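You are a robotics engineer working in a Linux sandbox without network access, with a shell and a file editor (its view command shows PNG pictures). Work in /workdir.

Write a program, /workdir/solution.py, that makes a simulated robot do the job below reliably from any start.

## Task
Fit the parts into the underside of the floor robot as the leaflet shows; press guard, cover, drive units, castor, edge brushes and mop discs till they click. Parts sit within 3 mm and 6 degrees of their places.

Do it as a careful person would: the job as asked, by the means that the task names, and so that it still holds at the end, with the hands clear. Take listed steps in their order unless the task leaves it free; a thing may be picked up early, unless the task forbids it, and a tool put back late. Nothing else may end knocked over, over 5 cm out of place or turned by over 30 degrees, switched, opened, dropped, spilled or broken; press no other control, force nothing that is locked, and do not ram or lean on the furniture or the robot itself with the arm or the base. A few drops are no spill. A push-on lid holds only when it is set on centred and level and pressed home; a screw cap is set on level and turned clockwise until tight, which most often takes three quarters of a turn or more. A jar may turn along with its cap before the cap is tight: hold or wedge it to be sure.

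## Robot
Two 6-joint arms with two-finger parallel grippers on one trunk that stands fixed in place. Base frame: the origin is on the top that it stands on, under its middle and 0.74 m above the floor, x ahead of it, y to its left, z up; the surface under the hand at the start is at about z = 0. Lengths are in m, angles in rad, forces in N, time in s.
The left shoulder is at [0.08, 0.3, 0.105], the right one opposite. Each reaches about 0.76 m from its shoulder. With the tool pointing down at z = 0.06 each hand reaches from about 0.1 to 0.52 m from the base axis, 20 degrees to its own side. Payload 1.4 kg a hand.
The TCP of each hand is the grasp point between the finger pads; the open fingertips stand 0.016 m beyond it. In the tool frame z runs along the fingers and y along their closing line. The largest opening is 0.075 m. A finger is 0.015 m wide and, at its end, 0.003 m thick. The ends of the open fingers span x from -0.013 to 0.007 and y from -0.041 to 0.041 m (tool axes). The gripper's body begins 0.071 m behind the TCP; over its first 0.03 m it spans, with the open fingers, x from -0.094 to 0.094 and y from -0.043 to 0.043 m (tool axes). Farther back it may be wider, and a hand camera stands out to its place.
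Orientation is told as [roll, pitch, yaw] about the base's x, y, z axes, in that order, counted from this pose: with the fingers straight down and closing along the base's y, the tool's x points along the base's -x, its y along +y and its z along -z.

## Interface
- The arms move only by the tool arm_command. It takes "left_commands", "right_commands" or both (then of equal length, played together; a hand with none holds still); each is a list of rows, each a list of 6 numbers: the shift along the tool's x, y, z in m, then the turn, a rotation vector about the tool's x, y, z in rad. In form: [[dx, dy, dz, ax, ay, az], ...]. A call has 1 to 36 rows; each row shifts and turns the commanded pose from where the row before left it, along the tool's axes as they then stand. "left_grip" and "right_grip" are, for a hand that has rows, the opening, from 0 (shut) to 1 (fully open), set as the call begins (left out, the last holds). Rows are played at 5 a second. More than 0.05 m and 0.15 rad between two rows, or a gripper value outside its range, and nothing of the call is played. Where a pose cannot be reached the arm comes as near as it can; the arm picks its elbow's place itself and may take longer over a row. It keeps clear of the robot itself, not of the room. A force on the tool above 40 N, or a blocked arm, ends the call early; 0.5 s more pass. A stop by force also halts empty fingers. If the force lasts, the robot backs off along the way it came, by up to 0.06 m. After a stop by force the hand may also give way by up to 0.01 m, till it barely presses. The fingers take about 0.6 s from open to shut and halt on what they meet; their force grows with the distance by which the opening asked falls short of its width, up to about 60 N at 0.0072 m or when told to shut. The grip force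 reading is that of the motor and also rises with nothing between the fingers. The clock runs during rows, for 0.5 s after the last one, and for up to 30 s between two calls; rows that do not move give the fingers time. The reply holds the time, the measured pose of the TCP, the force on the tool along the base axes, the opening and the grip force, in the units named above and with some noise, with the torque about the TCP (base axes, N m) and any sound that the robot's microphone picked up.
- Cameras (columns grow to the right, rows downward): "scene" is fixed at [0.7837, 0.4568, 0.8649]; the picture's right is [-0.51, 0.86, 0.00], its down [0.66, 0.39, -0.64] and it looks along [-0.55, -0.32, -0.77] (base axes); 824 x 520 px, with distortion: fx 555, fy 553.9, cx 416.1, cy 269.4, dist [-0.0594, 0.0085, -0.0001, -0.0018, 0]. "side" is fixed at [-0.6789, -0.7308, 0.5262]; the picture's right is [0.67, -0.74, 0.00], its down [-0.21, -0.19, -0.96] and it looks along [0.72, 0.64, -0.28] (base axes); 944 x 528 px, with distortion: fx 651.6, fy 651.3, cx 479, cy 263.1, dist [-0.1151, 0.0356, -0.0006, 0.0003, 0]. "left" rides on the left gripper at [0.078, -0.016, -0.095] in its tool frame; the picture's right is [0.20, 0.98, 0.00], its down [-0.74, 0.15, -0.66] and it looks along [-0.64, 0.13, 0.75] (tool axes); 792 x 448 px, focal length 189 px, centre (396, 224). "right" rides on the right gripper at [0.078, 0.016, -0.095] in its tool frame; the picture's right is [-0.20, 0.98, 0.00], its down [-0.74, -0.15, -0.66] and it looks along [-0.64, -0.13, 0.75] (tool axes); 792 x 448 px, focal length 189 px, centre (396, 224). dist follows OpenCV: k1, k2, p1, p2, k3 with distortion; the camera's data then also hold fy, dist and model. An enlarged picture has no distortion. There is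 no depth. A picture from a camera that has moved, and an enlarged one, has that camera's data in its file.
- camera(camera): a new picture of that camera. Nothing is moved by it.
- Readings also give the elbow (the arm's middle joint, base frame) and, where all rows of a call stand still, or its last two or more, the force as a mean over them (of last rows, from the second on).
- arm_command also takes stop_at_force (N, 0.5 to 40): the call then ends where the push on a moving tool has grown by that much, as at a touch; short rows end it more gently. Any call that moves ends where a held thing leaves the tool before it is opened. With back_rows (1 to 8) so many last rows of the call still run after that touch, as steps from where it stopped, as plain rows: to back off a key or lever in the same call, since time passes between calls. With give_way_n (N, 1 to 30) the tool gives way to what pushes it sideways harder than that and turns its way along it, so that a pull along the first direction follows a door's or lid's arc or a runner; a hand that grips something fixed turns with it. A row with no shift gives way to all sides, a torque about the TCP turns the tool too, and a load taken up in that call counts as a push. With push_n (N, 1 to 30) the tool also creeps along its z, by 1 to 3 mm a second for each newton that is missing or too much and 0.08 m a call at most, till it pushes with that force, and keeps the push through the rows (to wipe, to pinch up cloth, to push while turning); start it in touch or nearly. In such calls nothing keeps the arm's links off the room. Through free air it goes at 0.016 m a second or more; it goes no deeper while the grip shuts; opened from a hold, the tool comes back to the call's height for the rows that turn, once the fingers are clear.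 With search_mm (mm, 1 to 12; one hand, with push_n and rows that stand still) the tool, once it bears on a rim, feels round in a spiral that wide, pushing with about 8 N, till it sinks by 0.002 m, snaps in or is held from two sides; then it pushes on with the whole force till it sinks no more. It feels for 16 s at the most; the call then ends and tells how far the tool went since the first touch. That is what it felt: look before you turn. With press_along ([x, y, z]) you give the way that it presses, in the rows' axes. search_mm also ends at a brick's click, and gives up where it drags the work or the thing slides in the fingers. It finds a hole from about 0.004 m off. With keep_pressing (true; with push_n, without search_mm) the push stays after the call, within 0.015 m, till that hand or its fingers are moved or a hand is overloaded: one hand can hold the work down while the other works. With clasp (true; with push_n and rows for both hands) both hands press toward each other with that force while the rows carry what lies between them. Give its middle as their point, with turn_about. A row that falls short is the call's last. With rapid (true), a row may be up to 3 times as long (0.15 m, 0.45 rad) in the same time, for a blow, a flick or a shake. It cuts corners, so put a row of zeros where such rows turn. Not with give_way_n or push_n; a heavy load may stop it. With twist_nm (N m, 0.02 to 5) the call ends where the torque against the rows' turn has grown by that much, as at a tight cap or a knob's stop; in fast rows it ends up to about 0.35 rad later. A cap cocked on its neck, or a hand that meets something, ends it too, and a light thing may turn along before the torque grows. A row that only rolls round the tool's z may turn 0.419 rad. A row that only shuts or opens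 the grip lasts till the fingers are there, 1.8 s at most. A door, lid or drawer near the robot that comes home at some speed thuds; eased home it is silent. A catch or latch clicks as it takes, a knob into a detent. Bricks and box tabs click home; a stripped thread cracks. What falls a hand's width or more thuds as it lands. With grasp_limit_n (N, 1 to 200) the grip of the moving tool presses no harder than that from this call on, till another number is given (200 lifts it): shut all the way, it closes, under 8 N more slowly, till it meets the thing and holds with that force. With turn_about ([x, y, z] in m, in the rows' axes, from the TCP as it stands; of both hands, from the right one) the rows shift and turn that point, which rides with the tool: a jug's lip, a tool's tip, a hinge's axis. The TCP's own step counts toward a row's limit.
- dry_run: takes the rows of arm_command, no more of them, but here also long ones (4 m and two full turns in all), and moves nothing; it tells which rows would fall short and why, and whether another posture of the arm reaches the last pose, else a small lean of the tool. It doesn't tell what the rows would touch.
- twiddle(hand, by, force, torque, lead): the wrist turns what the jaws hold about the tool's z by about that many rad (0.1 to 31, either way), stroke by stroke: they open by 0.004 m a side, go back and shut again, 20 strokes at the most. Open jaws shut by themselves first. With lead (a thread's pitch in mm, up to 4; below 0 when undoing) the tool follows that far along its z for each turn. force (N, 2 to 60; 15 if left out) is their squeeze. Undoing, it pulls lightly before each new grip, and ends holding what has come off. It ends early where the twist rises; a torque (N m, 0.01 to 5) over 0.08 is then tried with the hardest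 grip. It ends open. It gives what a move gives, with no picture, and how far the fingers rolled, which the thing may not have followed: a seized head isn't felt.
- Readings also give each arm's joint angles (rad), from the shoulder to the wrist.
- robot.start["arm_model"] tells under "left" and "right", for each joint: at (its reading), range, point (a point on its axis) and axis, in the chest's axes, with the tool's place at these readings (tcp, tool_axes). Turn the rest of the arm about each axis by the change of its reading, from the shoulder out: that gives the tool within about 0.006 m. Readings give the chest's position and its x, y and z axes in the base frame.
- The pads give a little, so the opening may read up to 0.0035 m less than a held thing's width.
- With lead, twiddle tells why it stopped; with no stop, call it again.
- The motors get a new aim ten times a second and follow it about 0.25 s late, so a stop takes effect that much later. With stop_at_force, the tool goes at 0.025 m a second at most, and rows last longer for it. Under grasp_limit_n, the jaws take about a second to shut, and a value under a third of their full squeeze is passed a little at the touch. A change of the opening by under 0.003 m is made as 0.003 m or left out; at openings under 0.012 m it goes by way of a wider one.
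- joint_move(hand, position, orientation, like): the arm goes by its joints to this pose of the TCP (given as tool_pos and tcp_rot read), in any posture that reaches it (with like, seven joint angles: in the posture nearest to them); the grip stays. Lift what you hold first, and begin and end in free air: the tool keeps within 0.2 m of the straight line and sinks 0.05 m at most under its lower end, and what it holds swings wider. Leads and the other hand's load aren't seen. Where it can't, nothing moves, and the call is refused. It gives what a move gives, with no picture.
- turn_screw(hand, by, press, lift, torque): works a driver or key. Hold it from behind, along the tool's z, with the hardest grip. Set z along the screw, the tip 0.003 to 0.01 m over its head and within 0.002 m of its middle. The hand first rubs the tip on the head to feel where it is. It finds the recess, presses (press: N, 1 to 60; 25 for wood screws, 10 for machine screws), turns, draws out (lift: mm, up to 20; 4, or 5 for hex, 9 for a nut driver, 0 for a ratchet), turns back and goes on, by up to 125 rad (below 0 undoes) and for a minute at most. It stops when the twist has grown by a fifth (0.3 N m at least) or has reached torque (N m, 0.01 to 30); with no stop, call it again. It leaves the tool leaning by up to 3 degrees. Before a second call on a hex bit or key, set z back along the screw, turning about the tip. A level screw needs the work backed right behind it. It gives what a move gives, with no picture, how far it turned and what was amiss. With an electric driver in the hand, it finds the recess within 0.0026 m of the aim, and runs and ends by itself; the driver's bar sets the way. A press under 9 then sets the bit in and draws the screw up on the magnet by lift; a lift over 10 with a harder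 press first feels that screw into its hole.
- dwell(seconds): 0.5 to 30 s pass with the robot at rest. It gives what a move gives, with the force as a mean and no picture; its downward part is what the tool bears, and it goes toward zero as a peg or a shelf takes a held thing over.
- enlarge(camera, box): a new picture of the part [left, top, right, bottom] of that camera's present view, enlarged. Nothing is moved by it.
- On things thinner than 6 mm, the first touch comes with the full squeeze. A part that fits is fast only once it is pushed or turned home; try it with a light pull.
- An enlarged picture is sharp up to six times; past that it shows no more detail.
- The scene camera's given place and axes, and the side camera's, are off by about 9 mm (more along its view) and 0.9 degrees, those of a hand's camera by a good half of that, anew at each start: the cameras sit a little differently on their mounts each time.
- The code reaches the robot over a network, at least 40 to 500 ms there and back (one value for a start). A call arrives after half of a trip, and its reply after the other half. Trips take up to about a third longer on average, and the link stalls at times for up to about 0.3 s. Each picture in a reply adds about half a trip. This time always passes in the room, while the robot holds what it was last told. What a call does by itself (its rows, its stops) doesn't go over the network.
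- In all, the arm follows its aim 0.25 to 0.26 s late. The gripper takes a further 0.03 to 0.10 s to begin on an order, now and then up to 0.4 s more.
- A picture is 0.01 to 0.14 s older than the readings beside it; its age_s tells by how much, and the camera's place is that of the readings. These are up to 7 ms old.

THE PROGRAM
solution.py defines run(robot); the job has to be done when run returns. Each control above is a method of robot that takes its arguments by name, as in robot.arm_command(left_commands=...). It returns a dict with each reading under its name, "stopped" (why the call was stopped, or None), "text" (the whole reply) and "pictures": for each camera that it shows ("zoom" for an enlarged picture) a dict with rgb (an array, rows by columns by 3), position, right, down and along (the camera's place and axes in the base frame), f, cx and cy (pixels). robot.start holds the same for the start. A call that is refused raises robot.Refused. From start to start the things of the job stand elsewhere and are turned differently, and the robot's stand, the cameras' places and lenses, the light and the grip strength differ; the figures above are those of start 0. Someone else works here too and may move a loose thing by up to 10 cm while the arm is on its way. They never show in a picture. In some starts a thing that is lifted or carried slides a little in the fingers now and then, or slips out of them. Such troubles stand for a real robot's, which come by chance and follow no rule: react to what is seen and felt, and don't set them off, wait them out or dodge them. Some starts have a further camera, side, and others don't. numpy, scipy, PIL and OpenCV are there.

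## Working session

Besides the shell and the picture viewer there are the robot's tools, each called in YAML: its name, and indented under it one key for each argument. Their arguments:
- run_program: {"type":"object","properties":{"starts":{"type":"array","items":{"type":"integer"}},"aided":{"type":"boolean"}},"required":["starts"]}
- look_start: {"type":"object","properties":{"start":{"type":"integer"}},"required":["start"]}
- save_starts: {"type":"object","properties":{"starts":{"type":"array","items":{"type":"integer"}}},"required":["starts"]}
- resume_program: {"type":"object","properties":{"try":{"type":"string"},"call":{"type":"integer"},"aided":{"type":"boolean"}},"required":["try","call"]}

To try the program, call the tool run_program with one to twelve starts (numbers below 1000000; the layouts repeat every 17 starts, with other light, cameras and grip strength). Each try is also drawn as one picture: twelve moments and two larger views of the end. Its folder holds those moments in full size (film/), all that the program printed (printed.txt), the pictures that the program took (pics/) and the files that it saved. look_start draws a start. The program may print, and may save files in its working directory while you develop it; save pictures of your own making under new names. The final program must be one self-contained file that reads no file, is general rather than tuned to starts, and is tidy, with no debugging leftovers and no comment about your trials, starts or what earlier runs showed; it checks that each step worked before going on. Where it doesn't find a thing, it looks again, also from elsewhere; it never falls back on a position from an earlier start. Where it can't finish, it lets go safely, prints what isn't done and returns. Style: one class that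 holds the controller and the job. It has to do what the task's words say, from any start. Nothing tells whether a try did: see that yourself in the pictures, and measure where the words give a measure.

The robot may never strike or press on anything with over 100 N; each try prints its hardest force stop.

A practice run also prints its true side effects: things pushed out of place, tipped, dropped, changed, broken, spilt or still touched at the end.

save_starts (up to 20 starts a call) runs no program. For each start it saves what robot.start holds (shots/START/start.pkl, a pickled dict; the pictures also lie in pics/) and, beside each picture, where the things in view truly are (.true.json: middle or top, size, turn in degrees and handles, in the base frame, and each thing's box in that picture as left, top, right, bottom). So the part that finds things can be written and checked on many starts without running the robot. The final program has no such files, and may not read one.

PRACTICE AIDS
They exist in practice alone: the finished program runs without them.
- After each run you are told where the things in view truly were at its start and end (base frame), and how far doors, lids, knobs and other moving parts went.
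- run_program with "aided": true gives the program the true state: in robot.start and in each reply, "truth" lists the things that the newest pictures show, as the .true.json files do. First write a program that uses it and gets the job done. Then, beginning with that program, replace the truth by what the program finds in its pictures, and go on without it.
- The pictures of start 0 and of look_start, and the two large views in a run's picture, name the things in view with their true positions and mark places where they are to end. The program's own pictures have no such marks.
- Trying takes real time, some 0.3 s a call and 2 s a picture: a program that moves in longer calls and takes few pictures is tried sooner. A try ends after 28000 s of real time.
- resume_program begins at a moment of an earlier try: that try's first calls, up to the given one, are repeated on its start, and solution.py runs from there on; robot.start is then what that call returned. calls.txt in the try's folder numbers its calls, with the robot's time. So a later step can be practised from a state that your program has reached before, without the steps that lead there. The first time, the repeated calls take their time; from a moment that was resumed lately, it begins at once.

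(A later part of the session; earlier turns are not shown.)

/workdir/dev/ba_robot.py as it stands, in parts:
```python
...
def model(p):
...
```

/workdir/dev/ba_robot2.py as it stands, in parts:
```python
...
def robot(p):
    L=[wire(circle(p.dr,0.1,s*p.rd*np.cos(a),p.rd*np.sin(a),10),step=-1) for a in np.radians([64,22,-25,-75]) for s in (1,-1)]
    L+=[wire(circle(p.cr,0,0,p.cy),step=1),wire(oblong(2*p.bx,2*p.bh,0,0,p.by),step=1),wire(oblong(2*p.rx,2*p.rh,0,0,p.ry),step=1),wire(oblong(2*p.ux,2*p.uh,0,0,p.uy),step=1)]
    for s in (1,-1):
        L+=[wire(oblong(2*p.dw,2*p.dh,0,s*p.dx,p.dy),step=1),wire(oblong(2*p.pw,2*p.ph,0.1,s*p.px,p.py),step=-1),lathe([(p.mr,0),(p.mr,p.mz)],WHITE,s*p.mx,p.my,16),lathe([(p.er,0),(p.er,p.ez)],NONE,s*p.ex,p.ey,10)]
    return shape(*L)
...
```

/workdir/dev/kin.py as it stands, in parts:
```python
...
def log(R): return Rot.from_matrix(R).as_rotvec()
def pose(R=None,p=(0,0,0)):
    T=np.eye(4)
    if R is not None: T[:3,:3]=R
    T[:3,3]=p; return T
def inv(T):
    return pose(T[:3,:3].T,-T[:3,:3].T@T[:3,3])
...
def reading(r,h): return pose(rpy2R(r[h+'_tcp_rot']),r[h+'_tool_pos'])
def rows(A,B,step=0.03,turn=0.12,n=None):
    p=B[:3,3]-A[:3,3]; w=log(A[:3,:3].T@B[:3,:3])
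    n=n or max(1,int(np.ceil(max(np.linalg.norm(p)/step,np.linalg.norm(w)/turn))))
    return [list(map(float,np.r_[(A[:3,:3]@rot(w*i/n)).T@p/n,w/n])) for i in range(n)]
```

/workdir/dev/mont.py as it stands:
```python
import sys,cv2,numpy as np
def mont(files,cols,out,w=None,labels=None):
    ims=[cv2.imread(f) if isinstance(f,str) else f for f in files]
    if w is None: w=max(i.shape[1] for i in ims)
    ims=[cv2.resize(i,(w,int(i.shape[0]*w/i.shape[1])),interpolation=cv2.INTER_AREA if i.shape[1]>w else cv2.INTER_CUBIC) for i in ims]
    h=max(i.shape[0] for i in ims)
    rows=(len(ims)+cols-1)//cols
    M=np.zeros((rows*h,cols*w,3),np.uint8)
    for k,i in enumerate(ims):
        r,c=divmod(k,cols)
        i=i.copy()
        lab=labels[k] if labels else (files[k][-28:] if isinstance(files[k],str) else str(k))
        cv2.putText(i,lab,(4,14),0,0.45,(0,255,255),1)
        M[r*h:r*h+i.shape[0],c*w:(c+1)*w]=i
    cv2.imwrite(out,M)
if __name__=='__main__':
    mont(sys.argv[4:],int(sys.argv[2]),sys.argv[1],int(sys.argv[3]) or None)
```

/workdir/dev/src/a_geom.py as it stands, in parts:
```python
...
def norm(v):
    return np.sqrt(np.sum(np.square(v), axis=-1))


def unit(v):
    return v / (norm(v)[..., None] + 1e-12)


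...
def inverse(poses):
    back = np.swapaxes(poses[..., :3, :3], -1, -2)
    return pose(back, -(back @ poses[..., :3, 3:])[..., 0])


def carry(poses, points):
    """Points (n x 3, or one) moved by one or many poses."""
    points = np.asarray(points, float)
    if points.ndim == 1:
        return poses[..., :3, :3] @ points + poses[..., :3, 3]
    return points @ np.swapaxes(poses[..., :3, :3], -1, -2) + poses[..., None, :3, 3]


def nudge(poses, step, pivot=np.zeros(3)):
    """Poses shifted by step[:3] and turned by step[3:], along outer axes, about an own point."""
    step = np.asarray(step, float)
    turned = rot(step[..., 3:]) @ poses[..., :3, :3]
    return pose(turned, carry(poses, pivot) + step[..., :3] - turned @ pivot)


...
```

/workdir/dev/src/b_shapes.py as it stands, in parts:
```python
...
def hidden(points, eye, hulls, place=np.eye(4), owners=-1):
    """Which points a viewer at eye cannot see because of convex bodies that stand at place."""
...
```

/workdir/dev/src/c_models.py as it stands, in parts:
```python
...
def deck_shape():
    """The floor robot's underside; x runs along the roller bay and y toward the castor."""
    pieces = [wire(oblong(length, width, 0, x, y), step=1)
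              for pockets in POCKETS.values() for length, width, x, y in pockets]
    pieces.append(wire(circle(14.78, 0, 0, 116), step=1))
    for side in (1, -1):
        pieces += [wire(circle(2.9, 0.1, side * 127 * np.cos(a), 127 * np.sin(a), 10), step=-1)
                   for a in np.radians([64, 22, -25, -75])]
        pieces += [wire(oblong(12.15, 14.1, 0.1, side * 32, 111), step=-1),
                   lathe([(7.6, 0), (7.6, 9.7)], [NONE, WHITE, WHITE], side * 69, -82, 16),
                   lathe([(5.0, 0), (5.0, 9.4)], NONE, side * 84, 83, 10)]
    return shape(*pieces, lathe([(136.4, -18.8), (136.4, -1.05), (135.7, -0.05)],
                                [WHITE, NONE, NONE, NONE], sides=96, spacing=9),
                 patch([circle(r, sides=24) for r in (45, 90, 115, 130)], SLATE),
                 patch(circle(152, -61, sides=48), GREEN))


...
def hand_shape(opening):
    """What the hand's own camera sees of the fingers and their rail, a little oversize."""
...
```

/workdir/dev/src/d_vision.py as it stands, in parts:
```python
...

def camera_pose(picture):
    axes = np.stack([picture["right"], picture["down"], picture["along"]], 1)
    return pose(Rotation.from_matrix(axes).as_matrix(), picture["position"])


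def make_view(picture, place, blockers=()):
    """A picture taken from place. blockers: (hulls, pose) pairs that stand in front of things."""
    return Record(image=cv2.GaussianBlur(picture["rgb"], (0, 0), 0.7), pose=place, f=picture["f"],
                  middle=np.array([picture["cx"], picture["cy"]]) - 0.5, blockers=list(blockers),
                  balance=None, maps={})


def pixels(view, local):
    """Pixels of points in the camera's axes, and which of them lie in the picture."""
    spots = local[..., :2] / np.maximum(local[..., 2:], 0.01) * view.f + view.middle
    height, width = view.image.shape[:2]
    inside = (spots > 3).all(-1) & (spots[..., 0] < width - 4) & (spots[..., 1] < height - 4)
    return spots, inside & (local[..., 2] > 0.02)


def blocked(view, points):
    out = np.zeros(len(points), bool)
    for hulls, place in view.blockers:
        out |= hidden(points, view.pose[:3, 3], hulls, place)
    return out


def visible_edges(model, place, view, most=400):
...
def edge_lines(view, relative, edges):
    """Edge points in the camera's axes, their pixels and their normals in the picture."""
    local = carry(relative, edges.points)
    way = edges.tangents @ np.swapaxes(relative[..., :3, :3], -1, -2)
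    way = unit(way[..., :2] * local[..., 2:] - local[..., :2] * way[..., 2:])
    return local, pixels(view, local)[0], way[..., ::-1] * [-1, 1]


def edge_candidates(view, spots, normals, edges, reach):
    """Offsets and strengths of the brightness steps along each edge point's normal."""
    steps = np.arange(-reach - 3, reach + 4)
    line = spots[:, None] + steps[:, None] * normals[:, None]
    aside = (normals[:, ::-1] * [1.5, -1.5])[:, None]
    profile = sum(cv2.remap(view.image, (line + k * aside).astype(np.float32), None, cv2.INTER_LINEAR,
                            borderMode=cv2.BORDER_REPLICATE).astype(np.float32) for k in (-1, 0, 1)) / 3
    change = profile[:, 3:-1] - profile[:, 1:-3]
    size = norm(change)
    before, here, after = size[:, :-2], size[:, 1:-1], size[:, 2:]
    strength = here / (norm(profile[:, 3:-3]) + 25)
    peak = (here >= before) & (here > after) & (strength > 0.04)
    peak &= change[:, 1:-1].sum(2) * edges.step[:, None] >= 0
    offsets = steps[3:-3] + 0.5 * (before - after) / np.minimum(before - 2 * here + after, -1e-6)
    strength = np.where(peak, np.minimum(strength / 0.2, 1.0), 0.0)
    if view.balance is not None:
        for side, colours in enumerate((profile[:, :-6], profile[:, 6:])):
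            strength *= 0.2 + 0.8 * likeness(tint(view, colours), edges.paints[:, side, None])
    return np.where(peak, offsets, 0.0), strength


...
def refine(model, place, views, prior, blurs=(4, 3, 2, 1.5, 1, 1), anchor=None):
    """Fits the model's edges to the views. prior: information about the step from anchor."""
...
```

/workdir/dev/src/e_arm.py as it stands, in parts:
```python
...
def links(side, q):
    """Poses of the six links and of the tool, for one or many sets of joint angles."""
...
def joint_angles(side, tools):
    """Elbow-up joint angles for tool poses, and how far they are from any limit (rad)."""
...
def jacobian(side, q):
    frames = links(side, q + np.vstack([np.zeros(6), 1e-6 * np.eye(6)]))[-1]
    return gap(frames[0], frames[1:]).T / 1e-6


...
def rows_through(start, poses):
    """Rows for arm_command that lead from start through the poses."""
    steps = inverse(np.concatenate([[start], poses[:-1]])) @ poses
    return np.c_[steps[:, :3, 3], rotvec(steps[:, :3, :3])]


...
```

```bash
cd /workdir/dev; python3 - <<'E'
f='src/d_vision.py'; s=open(f).read()
s=s.replace('''def camera_pose(picture):''','''# Log red/green, log blue/green and log brightness of each paint, less those of the green board.
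PAINT_MEANS = np.array([(0, 0, 0), (0.85, -0.5, -0.1), (-0.52, 0.78, -0.3), (-0.15, 0.44, 0.15),
                        (0.14, 0.17, 0.0), (0.17, 0.16, -0.35), (0.18, 0.15, -0.8), (0.19, 0.12, 0.55),
                        (0, 0, -0.1), (0.27, 0.03, 0.5), (0.11, 0.14, 0.05)], np.float32)
PAINT_SIGMAS = np.array([(99, 99, 99), (0.14, 0.22, 0.5), (0.18, 0.16, 0.5), (0.09, 0.07, 0.35),
                         (0.05, 0.045, 0.42), (0.05, 0.05, 0.28), (0.05, 0.05, 0.38), (0.035, 0.035, 0.35),
                         (0.035, 0.035, 0.35), (0.05, 0.05, 0.35), (0.04, 0.05, 0.22)], np.float32)
TINT_AXES = np.array([(1, 0, 1 / 3), (-1, -1, 1 / 3), (0, 1, 1 / 3)], np.float32)


def tint(colours):
    return np.log(colours.astype(np.float32) + 8) @ TINT_AXES


def likeness(tints, paints):
    return (1 + np.sum(((tints - PAINT_MEANS[paints]) / PAINT_SIGMAS[paints]) ** 2, -1) / 12) ** -3


def board_tint(pictures):
    """The tint of the green board in one camera's pictures, or None if it does not show."""
    tints = np.concatenate([tint(cv2.blur(p["rgb"], (5, 5))[::4, ::4]).reshape(-1, 3) for p in pictures])
    green = tints[(tints[:, 0] + tints[:, 1] < -0.24) & (tints[:, :2] < -0.02).all(1)]
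    return np.median(green, 0) if len(green) > 200 else None


def camera_pose(picture):''')
s=s.replace("def make_view(picture, place, blockers=()):","def make_view(picture, place, blockers=(), balance=None):").replace("balance=None, maps={})","balance=balance, tints=None, distances=None)")
s=s.replace("likeness(tint(view, colours), edges","likeness(tint(colours) - view.balance, edges")
s+='''

def view_tints(view):
    if view.tints is None:
        view.tints = tint(cv2.GaussianBlur(view.image, (0, 0), 1.2)) - view.balance
    return view.tints


def edge_distances(view):
    """For eight directions, each pixel's distance to the nearest edge that faces that way."""
    if view.distances is None:
        smooth = cv2.GaussianBlur(np.log(view.image.astype(np.float32) + 20), (0, 0), 0.9)
        dx, dy = cv2.Sobel(smooth, -1, 1, 0), cv2.Sobel(smooth, -1, 0, 1)
        xx, yy, xy = (np.einsum("ijk,ijk->ij", a, b) for a, b in ((dx, dx), (dy, dy), (dx, dy)))
        angle, size = 0.5 * np.arctan2(2 * xy, xx - yy), 1000 * np.sqrt(np.hypot(xx - yy, 2 * xy))
        thin = cv2.Canny(*((size * f(angle)).astype(np.int16) for f in (np.cos, np.sin)), 170, 300, L2gradient=True)
        sector = np.where(thin > 0, np.floor(angle * 8 / np.pi).astype(np.int8) % 8, -1)
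        view.distances = np.stack([np.minimum(cv2.distanceTransform(
            ((sector != k) & (sector != (k - 1) % 8)).astype(np.uint8), cv2.DIST_L2, 3) * 3, 255).astype(np.uint8)
            for k in range(8)])
    return view.distances


def visible_skin(model, place, view, most=80):
    eye = carry(inverse(place), view.pose[:3, 3])
    keep = np.flatnonzero(np.sum(unit(eye - model.skin) * model.skin_normals, 1) > 0.2)
    keep = keep[np.linspace(0, len(keep) - 1, min(most, len(keep))).astype(int)]
    keep = keep[~hidden(model.skin[keep], eye, model.hulls) & ~blocked(view, carry(place, model.skin[keep]))]
    return model.skin[keep], model.skin_paints[keep]


def rate(model, middle, poses, views, blur):
    """How well colours and edges (within blur, in m) bear out poses that lie around middle."""
    colour, edge = np.zeros((2, len(poses))), np.zeros((2, len(poses)))
    for view in views:
        relative = (inverse(view.pose) @ poses).astype(np.float32)
        points, paints = visible_skin(model, middle, view)
        spots, inside = pixels(view, carry(relative, points))
        x, y = np.moveaxis(np.rint(spots * inside[..., None]).astype(int), -1, 0)
        colour += (likeness(view_tints(view)[y, x] , paints) * inside).sum(1), inside.sum(1)
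        edges = visible_edges(model, middle, view, 120)
        local, spots, normals = edge_lines(view, relative, edges)
        inside = pixels(view, local)[1]
        x, y = np.moveaxis(np.rint(spots * inside[..., None]).astype(int), -1, 0)
        sector = np.rint(np.arctan2(normals[..., 1], normals[..., 0]) * 8 / np.pi).astype(int) % 8
        off = edge_distances(view)[sector, y, x] / 3 / (1 + blur * view.f / np.maximum(local[..., 2], 0.02))
        edge += (np.exp(-0.5 * off ** 2) * inside) @ edges.weight, inside @ edges.weight
    return [total / (0.7 * count + 0.3 * count.max() + 4) for total, count in (colour, edge)]


def anneal(model, start, covariance, views, rounds=6, count=160):
    """The best pose that a shrinking random search around start comes upon, and its rating."""
    random = np.random.default_rng(0)
    scale = np.r_[1, 1, 1, [0.6 * model.radius] * 3]
    precision = np.linalg.inv(covariance)
    mean, spread_now = np.zeros(6), covariance
    for _ in range(rounds):
        steps = mean + np.vstack([np.zeros(6), random.multivariate_normal(np.zeros(6), spread_now, count)])
        blur = max(0.3 * norm(np.sqrt(np.diag(spread_now)) * scale), 0.7 * MM)
        poses = nudge(start, steps, model.centre)
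        score = np.mean(rate(model, poses[0], poses, views, blur), 0)
        order = np.argsort(0.003 * np.sum(steps @ precision * steps, 1) - score)[:count // 12]
        mean = np.average(steps[order], 0, np.arange(len(order), 0, -1) ** 2)
        spread_now = 0.7 * np.cov(steps[order].T) + 0.15 * spread_now
    return Record(pose=poses[order[0]], score=score[order[0]])


def locate(model, start, covariance, views, coarse=True):
    """Search, then edge fit. quality is the product of the colour and edge ratings."""
    guess = anneal(model, start, covariance, views).pose if coarse else start
    found = refine(model, guess, views, np.linalg.inv(covariance), (6, 4, 3, 2, 1.5, 1, 1), start)
    found.colour, found.edge = (float(r[0]) for r in rate(model, found.pose, found.pose[None], views, 0.4 * MM))
    found.quality = np.sqrt(found.colour) * found.edge
    return found
'''.replace("[y, x] ,","[y, x],")
open(f,'w').write(s)
E
cat > t.py <<'E'
from lib import *
import kin
O=pickle.load(open('../tmp/robot_obs.pkl','rb')); F=pickle.load(open('../tmp/robot_fit.pkl','rb')); H=hand_shape(.075); m=deck_shape(); rng=np.random.default_rng(0)
for (z,M),(cam,T,tool) in list(zip(O,F))[::5]:
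    v=make_view(z,cam,[(H.hulls,tool)],board_tint([z])); t0=time.time()
    C=np.diag([.02,.02,.015,.05,.05,.05])**2; S=nudge(T,rng.multivariate_normal(np.zeros(6),C),m.centre)
    f=locate(m,S,C,[v]); print(gap(S,T)*1e3,gap(f.pose,T)*1e3,np.array([f.colour,f.edge,f.support,time.time()-t0]))
E
python3 t.py
```

```text
[ -2.13  10.86  -5.42 -32.02  -6.29   6.61] [ 0.19  0.43 -0.3   1.46 -0.93  0.33] [0.72 0.87 0.83 0.26]
[ 25.02  12.3   -0.61  35.19 -65.2  -47.35] [ 0.01  0.67 -0.38  0.4   0.48  0.61] [0.67 0.87 0.85 0.24]
[ 15.17  10.6    4.78  62.3  116.25  10.94] [ 0.23  0.06 -0.15  0.16 -0.68  0.4 ] [0.62 0.89 0.85 0.23]
[-27.42  13.27  -5.27   6.43 -20.58 -52.13] [ 0.01  0.12 -0.06  0.55 -0.09 -0.36] [0.63 0.89 0.87 0.21]
[ 18.23   8.98  -3.3   37.17 -45.17  -4.7 ] [-0.21  0.06 -0.1  -0.66  1.04  0.34] [0.58 0.91 0.85 0.22]
[-10.59  -4.33  -5.32   7.96  50.48  10.46] [-0.29  0.25 -0.14  0.45  1.42  0.39] [0.59 0.86 0.83 0.22]
[-29.72  25.36 -22.7  -39.2   32.69   6.48] [-0.17  0.46 -0.21  1.    1.59 -0.3 ] [0.66 0.87 0.84 0.24]
[  5.97 -29.11 -29.39 -13.22 -67.29 -39.07] [ 0.12  0.27 -0.22  1.46  0.18  0.22] [0.71 0.88 0.87 0.22]
[ 23.75   0.16  -9.83 -17.87 -90.08 -65.76] [-0.43 -0.19 -0.17  1.22  1.64 -3.24] [0.49 0.85 0.84 0.23]
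[-13.63  23.78   9.94 -21.49  64.42 -19.76] [ 0.12 -0.59 -0.23 -1.91 -0.65 -0.35] [0.56 0.84 0.83 0.21]
[ 10.03  -6.19   3.9  -86.97  21.82  58.49] [-0.31 -0.31 -0.25 -1.09  1.33 -0.74] [0.58 0.83 0.82 0.19]
[ 43.71  -0.91 -10.24 -31.67 -79.17 -66.02] [-0.38 -0.2  -0.38 -1.76  1.15  0.49] [0.64 0.86 0.83 0.23]
[ 26.19  13.65 -14.   -91.1  -50.2   30.9 ] [ 0.26 -0.49 -0.18 -1.45 -0.24 -0.82] [0.6  0.82 0.82 0.23]
[  12.65    7.59   16.37   -9.43   -2.45 -100.12] [-0.05 -0.02  0.02  2.57  0.25  1.46] [0.48 0.85 0.84 0.19]
[-25.6   15.23 -25.33 -29.06  63.88 -31.52] [ 0.   -0.23 -0.25 -2.78 -1.03 -0.15] [0.58 0.9  0.85 0.2 ]
[ 14.78  -5.09 -15.47  21.64  14.37 -78.72] [ 0.   -0.35 -0.15 -1.48 -0.13  0.19] [0.65 0.83 0.75 0.22]
```

```bash
cd /workdir; sed -i 's/(136.4, -18.8), (136.4, -1.05), (135.7, -0.05)/(136.55, -18.8), (136.55, -1.05), (135.85, -0.05)/' dev/src/c_models.py; cat > solution.py <<'E'
import sys; sys.path.insert(0,'/workdir/dev')
from lib import *
import kin
def run(robot):
    rng=np.random.default_rng(1); log=[]
    for h,side in (('left',1),):
        T=pose(TOOL_DOWN,[0.3,0.42*side,0.14])
        r=robot.joint_move(hand=h,position=list(T[:3,3]),orientation=[0,0,0]); aim=joint_angles(side,T)[0]; q0=aim.copy()
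        def go(A,tag,goal=None):
            nonlocal aim,r
            A=np.atleast_2d(A); rows=rows_through(links(side,aim)[-1],links(side,A)[-1])
            r=robot.arm_command(**{h+'_commands':rows.tolist()}); aim=A[-1].copy()
            q=joint_angles(side,kin.reading(r,h))[0]
            log.append(dict(tag=tag,aim=aim.copy(),q=q,t=r['t'],goal=goal)); return q
        q=go(q0-.04+0*np.zeros((3,1)),'x')
        for k in range(60): q=go(aim+.0012,'up')
        for k in range(45): q=go(aim-.0012,'down')
        band=np.array([8,18,22,13,13,13])*1e-3
        for name,amp,n,per in (('d1',1.6,12,2),('d2',2.2,16,2),('d3',1.5,24,4),('d4',2.5,24,2),('d5',1.6,32,4)):
          for k in range(7):
            goal=q0+rng.normal(0,.005,6); i=np.arange(n)
            w=amp*(1-i/(n-1)*.75)*np.where((i//(per//2))%2,1,-1)
            q=go(np.vstack([goal+np.outer(w,band*[1,1,-1,1,1,1]),goal]),name,goal)
        for name,n in (('s4',4),('s8',8),('s16',16)):
          for k in range(7):
            goal=q0+rng.normal(0,.004,6); end=goal+band*.8; a0=q0-band*1.0-.02
            q=go(np.vstack([a0,a0,a0,a0+np.outer(np.sin(np.arange(1,n+1)/n*np.pi/2),end-a0)]),name,goal)
    pickle.dump(log,open('log.pkl','wb'))
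E
```

```text
(no output)
```

run_program:
  starts: [2]

```text
start 2: the program crashed; ended at 262 s after 144 calls; force stops 0; side effects: none; picture: runs/009_start2/film.png
truly, at the start (base frame, m): floor robot middle [0.342, -0.017, 0.049], turned 95.0 degrees; brush roller middle [0.45, 0.24, 0.028], turned -90.0 degrees; battery pack middle [0.3, 0.185, 0.028], turned -90.0 degrees; dust box middle [0.33, -0.24, 0.029], turned -90.0 degrees; filter cassette middle [0.428, -0.411, 0.022], turned -55.0 degrees; roller guard middle [0.375, 0.24, 0.019], turned -90.0 degrees; battery cover middle [0.03, 0.135, 0.006], turned -140.0 degrees; drive unit middle [0.435, -0.22, 0.039], turned -90.0 degrees; edge brush middle [0.287, 0.27, 0.023], turned -4.0 degrees; mop disc middle [0.182, -0.225, 0.023], turned -99.0 degrees; drive unit middle [0.414, -0.292, 0.026], turned 30.0 degrees; edge brush middle [0.195, 0.346, 0.023], turned 104.0 degrees; mop disc middle [0.213, -0.342, 0.023], turned -123.0 degrees; ball castor middle [0.326, -0.503, 0.014], turned 74.0 degrees; floor robot board middle [0.335, -0.03, 0.006], turned -90.0 degrees; floor robot leaflet middle [0.605, -0.03, 0.133], turned -90.0 degrees
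truly, at the end (base frame, m): floor robot middle [0.342, -0.017, 0.049], turned 95.0 degrees; brush roller middle [0.45, 0.24, 0.028], turned -90.0 degrees; battery pack middle [0.3, 0.185, 0.028], turned -90.0 degrees; dust box middle [0.33, -0.24, 0.029], turned -90.0 degrees; filter cassette middle [0.428, -0.411, 0.022], turned -55.0 degrees; roller guard middle [0.375, 0.24, 0.019], turned -90.0 degrees; battery cover middle [0.03, 0.135, 0.006], turned -140.0 degrees; drive unit middle [0.435, -0.22, 0.039], turned -90.0 degrees; edge brush middle [0.287, 0.27, 0.023], turned -4.0 degrees; mop disc middle [0.182, -0.225, 0.023], turned -99.0 degrees; drive unit middle [0.414, -0.292, 0.026], turned 30.0 degrees; edge brush middle [0.195, 0.346, 0.023], turned 104.0 degrees; mop disc middle [0.213, -0.342, 0.023], turned -123.0 degrees; ball castor middle [0.326, -0.503, 0.014], turned 74.0 degrees; floor robot board middle [0.335, -0.03, 0.006], turned -90.0 degrees; floor robot leaflet middle [0.605, -0.03, 0.133], turned -90.0 degrees
Traceback (most recent call last):
  File "solution.py", line 27, in run
    q=go(np.vstack([a0,a0,a0,a0+np.outer(np.sin(np.arange(1,n+1)/n*np.pi/2),end-a0)]),name,goal)
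  File "solution.py", line 12, in go
    r=robot.arm_command(**{h+'_commands':rows.tolist()}); aim=A[-1].copy()
Refused: row 1 steps farther than a row can; nothing moved
```

```bash
cd /workdir/dev; cat > t.py <<'E'
from lib import *
np.set_printoptions(precision=1)
L=pickle.load(open(sorted(glob.glob('../runs/*/log.pkl'))[-1],'rb'))
im=np.full((500,1500,3),255,np.uint8); D=[l for l in L if l['tag'] in('up','down')]
for j in range(6):
    P=np.array([(250*j+10+i*2.2,400-(l['q'][j]-D[0]['aim'][j])*4500) for i,l in enumerate(D)],np.int32); cv2.polylines(im,[P],0,(0,0,255))
    P=np.array([(250*j+10+i*2.2,400-(l['aim'][j]-D[0]['aim'][j])*4500) for i,l in enumerate(D)],np.int32); cv2.polylines(im,[P],0,(0,0,0))
im[400::-45,::5]=150; cv2.imwrite('../tmp/m1.png',im)
for t in ('d1','d2','d3','d4','d5','s4','s8','s16'):
    D=[l for l in L if l['tag']==t]; e=np.array([l['q']-l['goal'] for l in D])*1e3; c=e@jacobian(1,D[0]['q']).T
    print(t,'mean',e.mean(0),'std',e.std(0),'tcp std',np.round(c.std(0)[:3]*10)/10)
E
python3 t.py
```

```text
Traceback (most recent call last):
  File "/workdir/dev/t.py", line 4, in <module>
    im=np.full((500,1500,3),255,np.uint8); D=[l for l in L if l['tag'] in('up','down')]
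                                                              ~^^^^^^^
KeyError: 'tag'
```

View /workdir/tmp/m1.png

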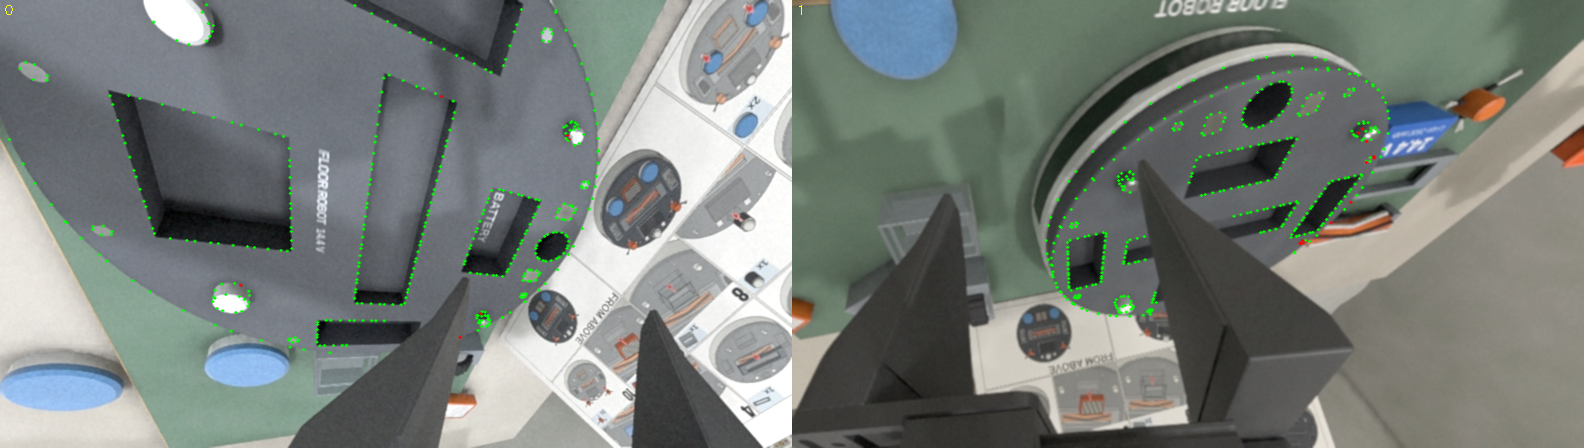

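```bash
cd /workdir; sed -i 's/np.vstack(\[a0,a0,a0,a0+/np.vstack([(a0+aim)\/2,a0,a0,a0,a0+/; s/t=r\[.t.\],goal=goal)); return q/t=r["t"],goal=goal)); pickle.dump(log,open("log.pkl","wb")); return q/' solution.py; rm tmp/m1.png
```

```text
(no output)
```

run_program:
  starts: [2]

```text
start 2: the program ran to its end; ended at 328 s after 163 calls; force stops 0; side effects: none; picture: runs/010_start2/film.png
truly, at the start (base frame, m): floor robot middle [0.342, -0.017, 0.049], turned 95.0 degrees; brush roller middle [0.45, 0.24, 0.028], turned -90.0 degrees; battery pack middle [0.3, 0.185, 0.028], turned -90.0 degrees; dust box middle [0.33, -0.24, 0.029], turned -90.0 degrees; filter cassette middle [0.428, -0.411, 0.022], turned -55.0 degrees; roller guard middle [0.375, 0.24, 0.019], turned -90.0 degrees; battery cover middle [0.03, 0.135, 0.006], turned -140.0 degrees; drive unit middle [0.435, -0.22, 0.039], turned -90.0 degrees; edge brush middle [0.287, 0.27, 0.023], turned -4.0 degrees; mop disc middle [0.182, -0.225, 0.023], turned -99.0 degrees; drive unit middle [0.414, -0.292, 0.026], turned 30.0 degrees; edge brush middle [0.195, 0.346, 0.023], turned 104.0 degrees; mop disc middle [0.213, -0.342, 0.023], turned -123.0 degrees; ball castor middle [0.326, -0.503, 0.014], turned 74.0 degrees; floor robot board middle [0.335, -0.03, 0.006], turned -90.0 degrees; floor robot leaflet middle [0.605, -0.03, 0.133], turned -90.0 degrees
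truly, at the end (base frame, m): floor robot middle [0.342, -0.017, 0.049], turned 95.0 degrees; brush roller middle [0.45, 0.24, 0.028], turned -90.0 degrees; battery pack middle [0.3, 0.185, 0.028], turned -90.0 degrees; dust box middle [0.33, -0.24, 0.029], turned -90.0 degrees; filter cassette middle [0.428, -0.411, 0.022], turned -55.0 degrees; roller guard middle [0.375, 0.24, 0.019], turned -90.0 degrees; battery cover middle [0.03, 0.135, 0.006], turned -140.0 degrees; drive unit middle [0.435, -0.22, 0.039], turned -90.0 degrees; edge brush middle [0.287, 0.27, 0.023], turned -4.0 degrees; mop disc middle [0.182, -0.225, 0.023], turned -99.0 degrees; drive unit middle [0.414, -0.292, 0.026], turned 30.0 degrees; edge brush middle [0.195, 0.346, 0.023], turned 104.0 degrees; mop disc middle [0.213, -0.342, 0.023], turned -123.0 degrees; ball castor middle [0.326, -0.503, 0.014], turned 74.0 degrees; floor robot board middle [0.335, -0.03, 0.006], turned -90.0 degrees; floor robot leaflet middle [0.605, -0.03, 0.133], turned -90.0 degrees
```

```bash
cd /workdir/dev; python3 t.py
```

```text
d1 mean [ 2.9  2.7  0.7 -1.5 -2.8 -0.6] std [1.8 4.1 3.1 2.6 3.9 3.3] tcp std [1.1 0.5 1.6]
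d2 mean [ 0.3  1.2  2.7 -0.7 -0.2  1. ] std [1.3 2.8 3.7 2.6 3.3 0.8] tcp std [0.5 0.7 0.9]
d3 mean [ 2.3  4.3  3.5 -2.1 -1.   3.3] std [1.8 1.5 2.  1.7 2.1 1.2] tcp std [0.7 0.5 0.7]
d4 mean [ 3.8 -0.2  7.6 -7.2 -0.   5.2] std [2.2 1.9 2.9 2.9 3.  1.8] tcp std [0.8 0.4 0.8]
d5 mean [  4.3   1.2  10.5 -10.4   0.9   5.2] std [0.8 1.5 2.8 0.9 1.3 0.6] tcp std [0.6 0.2 0.7]
s4 mean [  2.8  -7.   16.7 -15.7  -4.6   1.7] std [0.9 4.6 6.  2.7 1.9 2.1] tcp std [1.  0.7 0.8]
s8 mean [  1.9  -7.4  17.  -14.5  -2.5   0.7] std [1.8 2.9 2.9 2.3 1.8 3.1] tcp std [0.5 0.5 0.8]
s16 mean [  2.5  -8.1  18.2 -12.4  -2.4   1.3] std [1.8 2.9 2.5 3.  1.7 2.3] tcp std [0.8 0.6 0.7]
```

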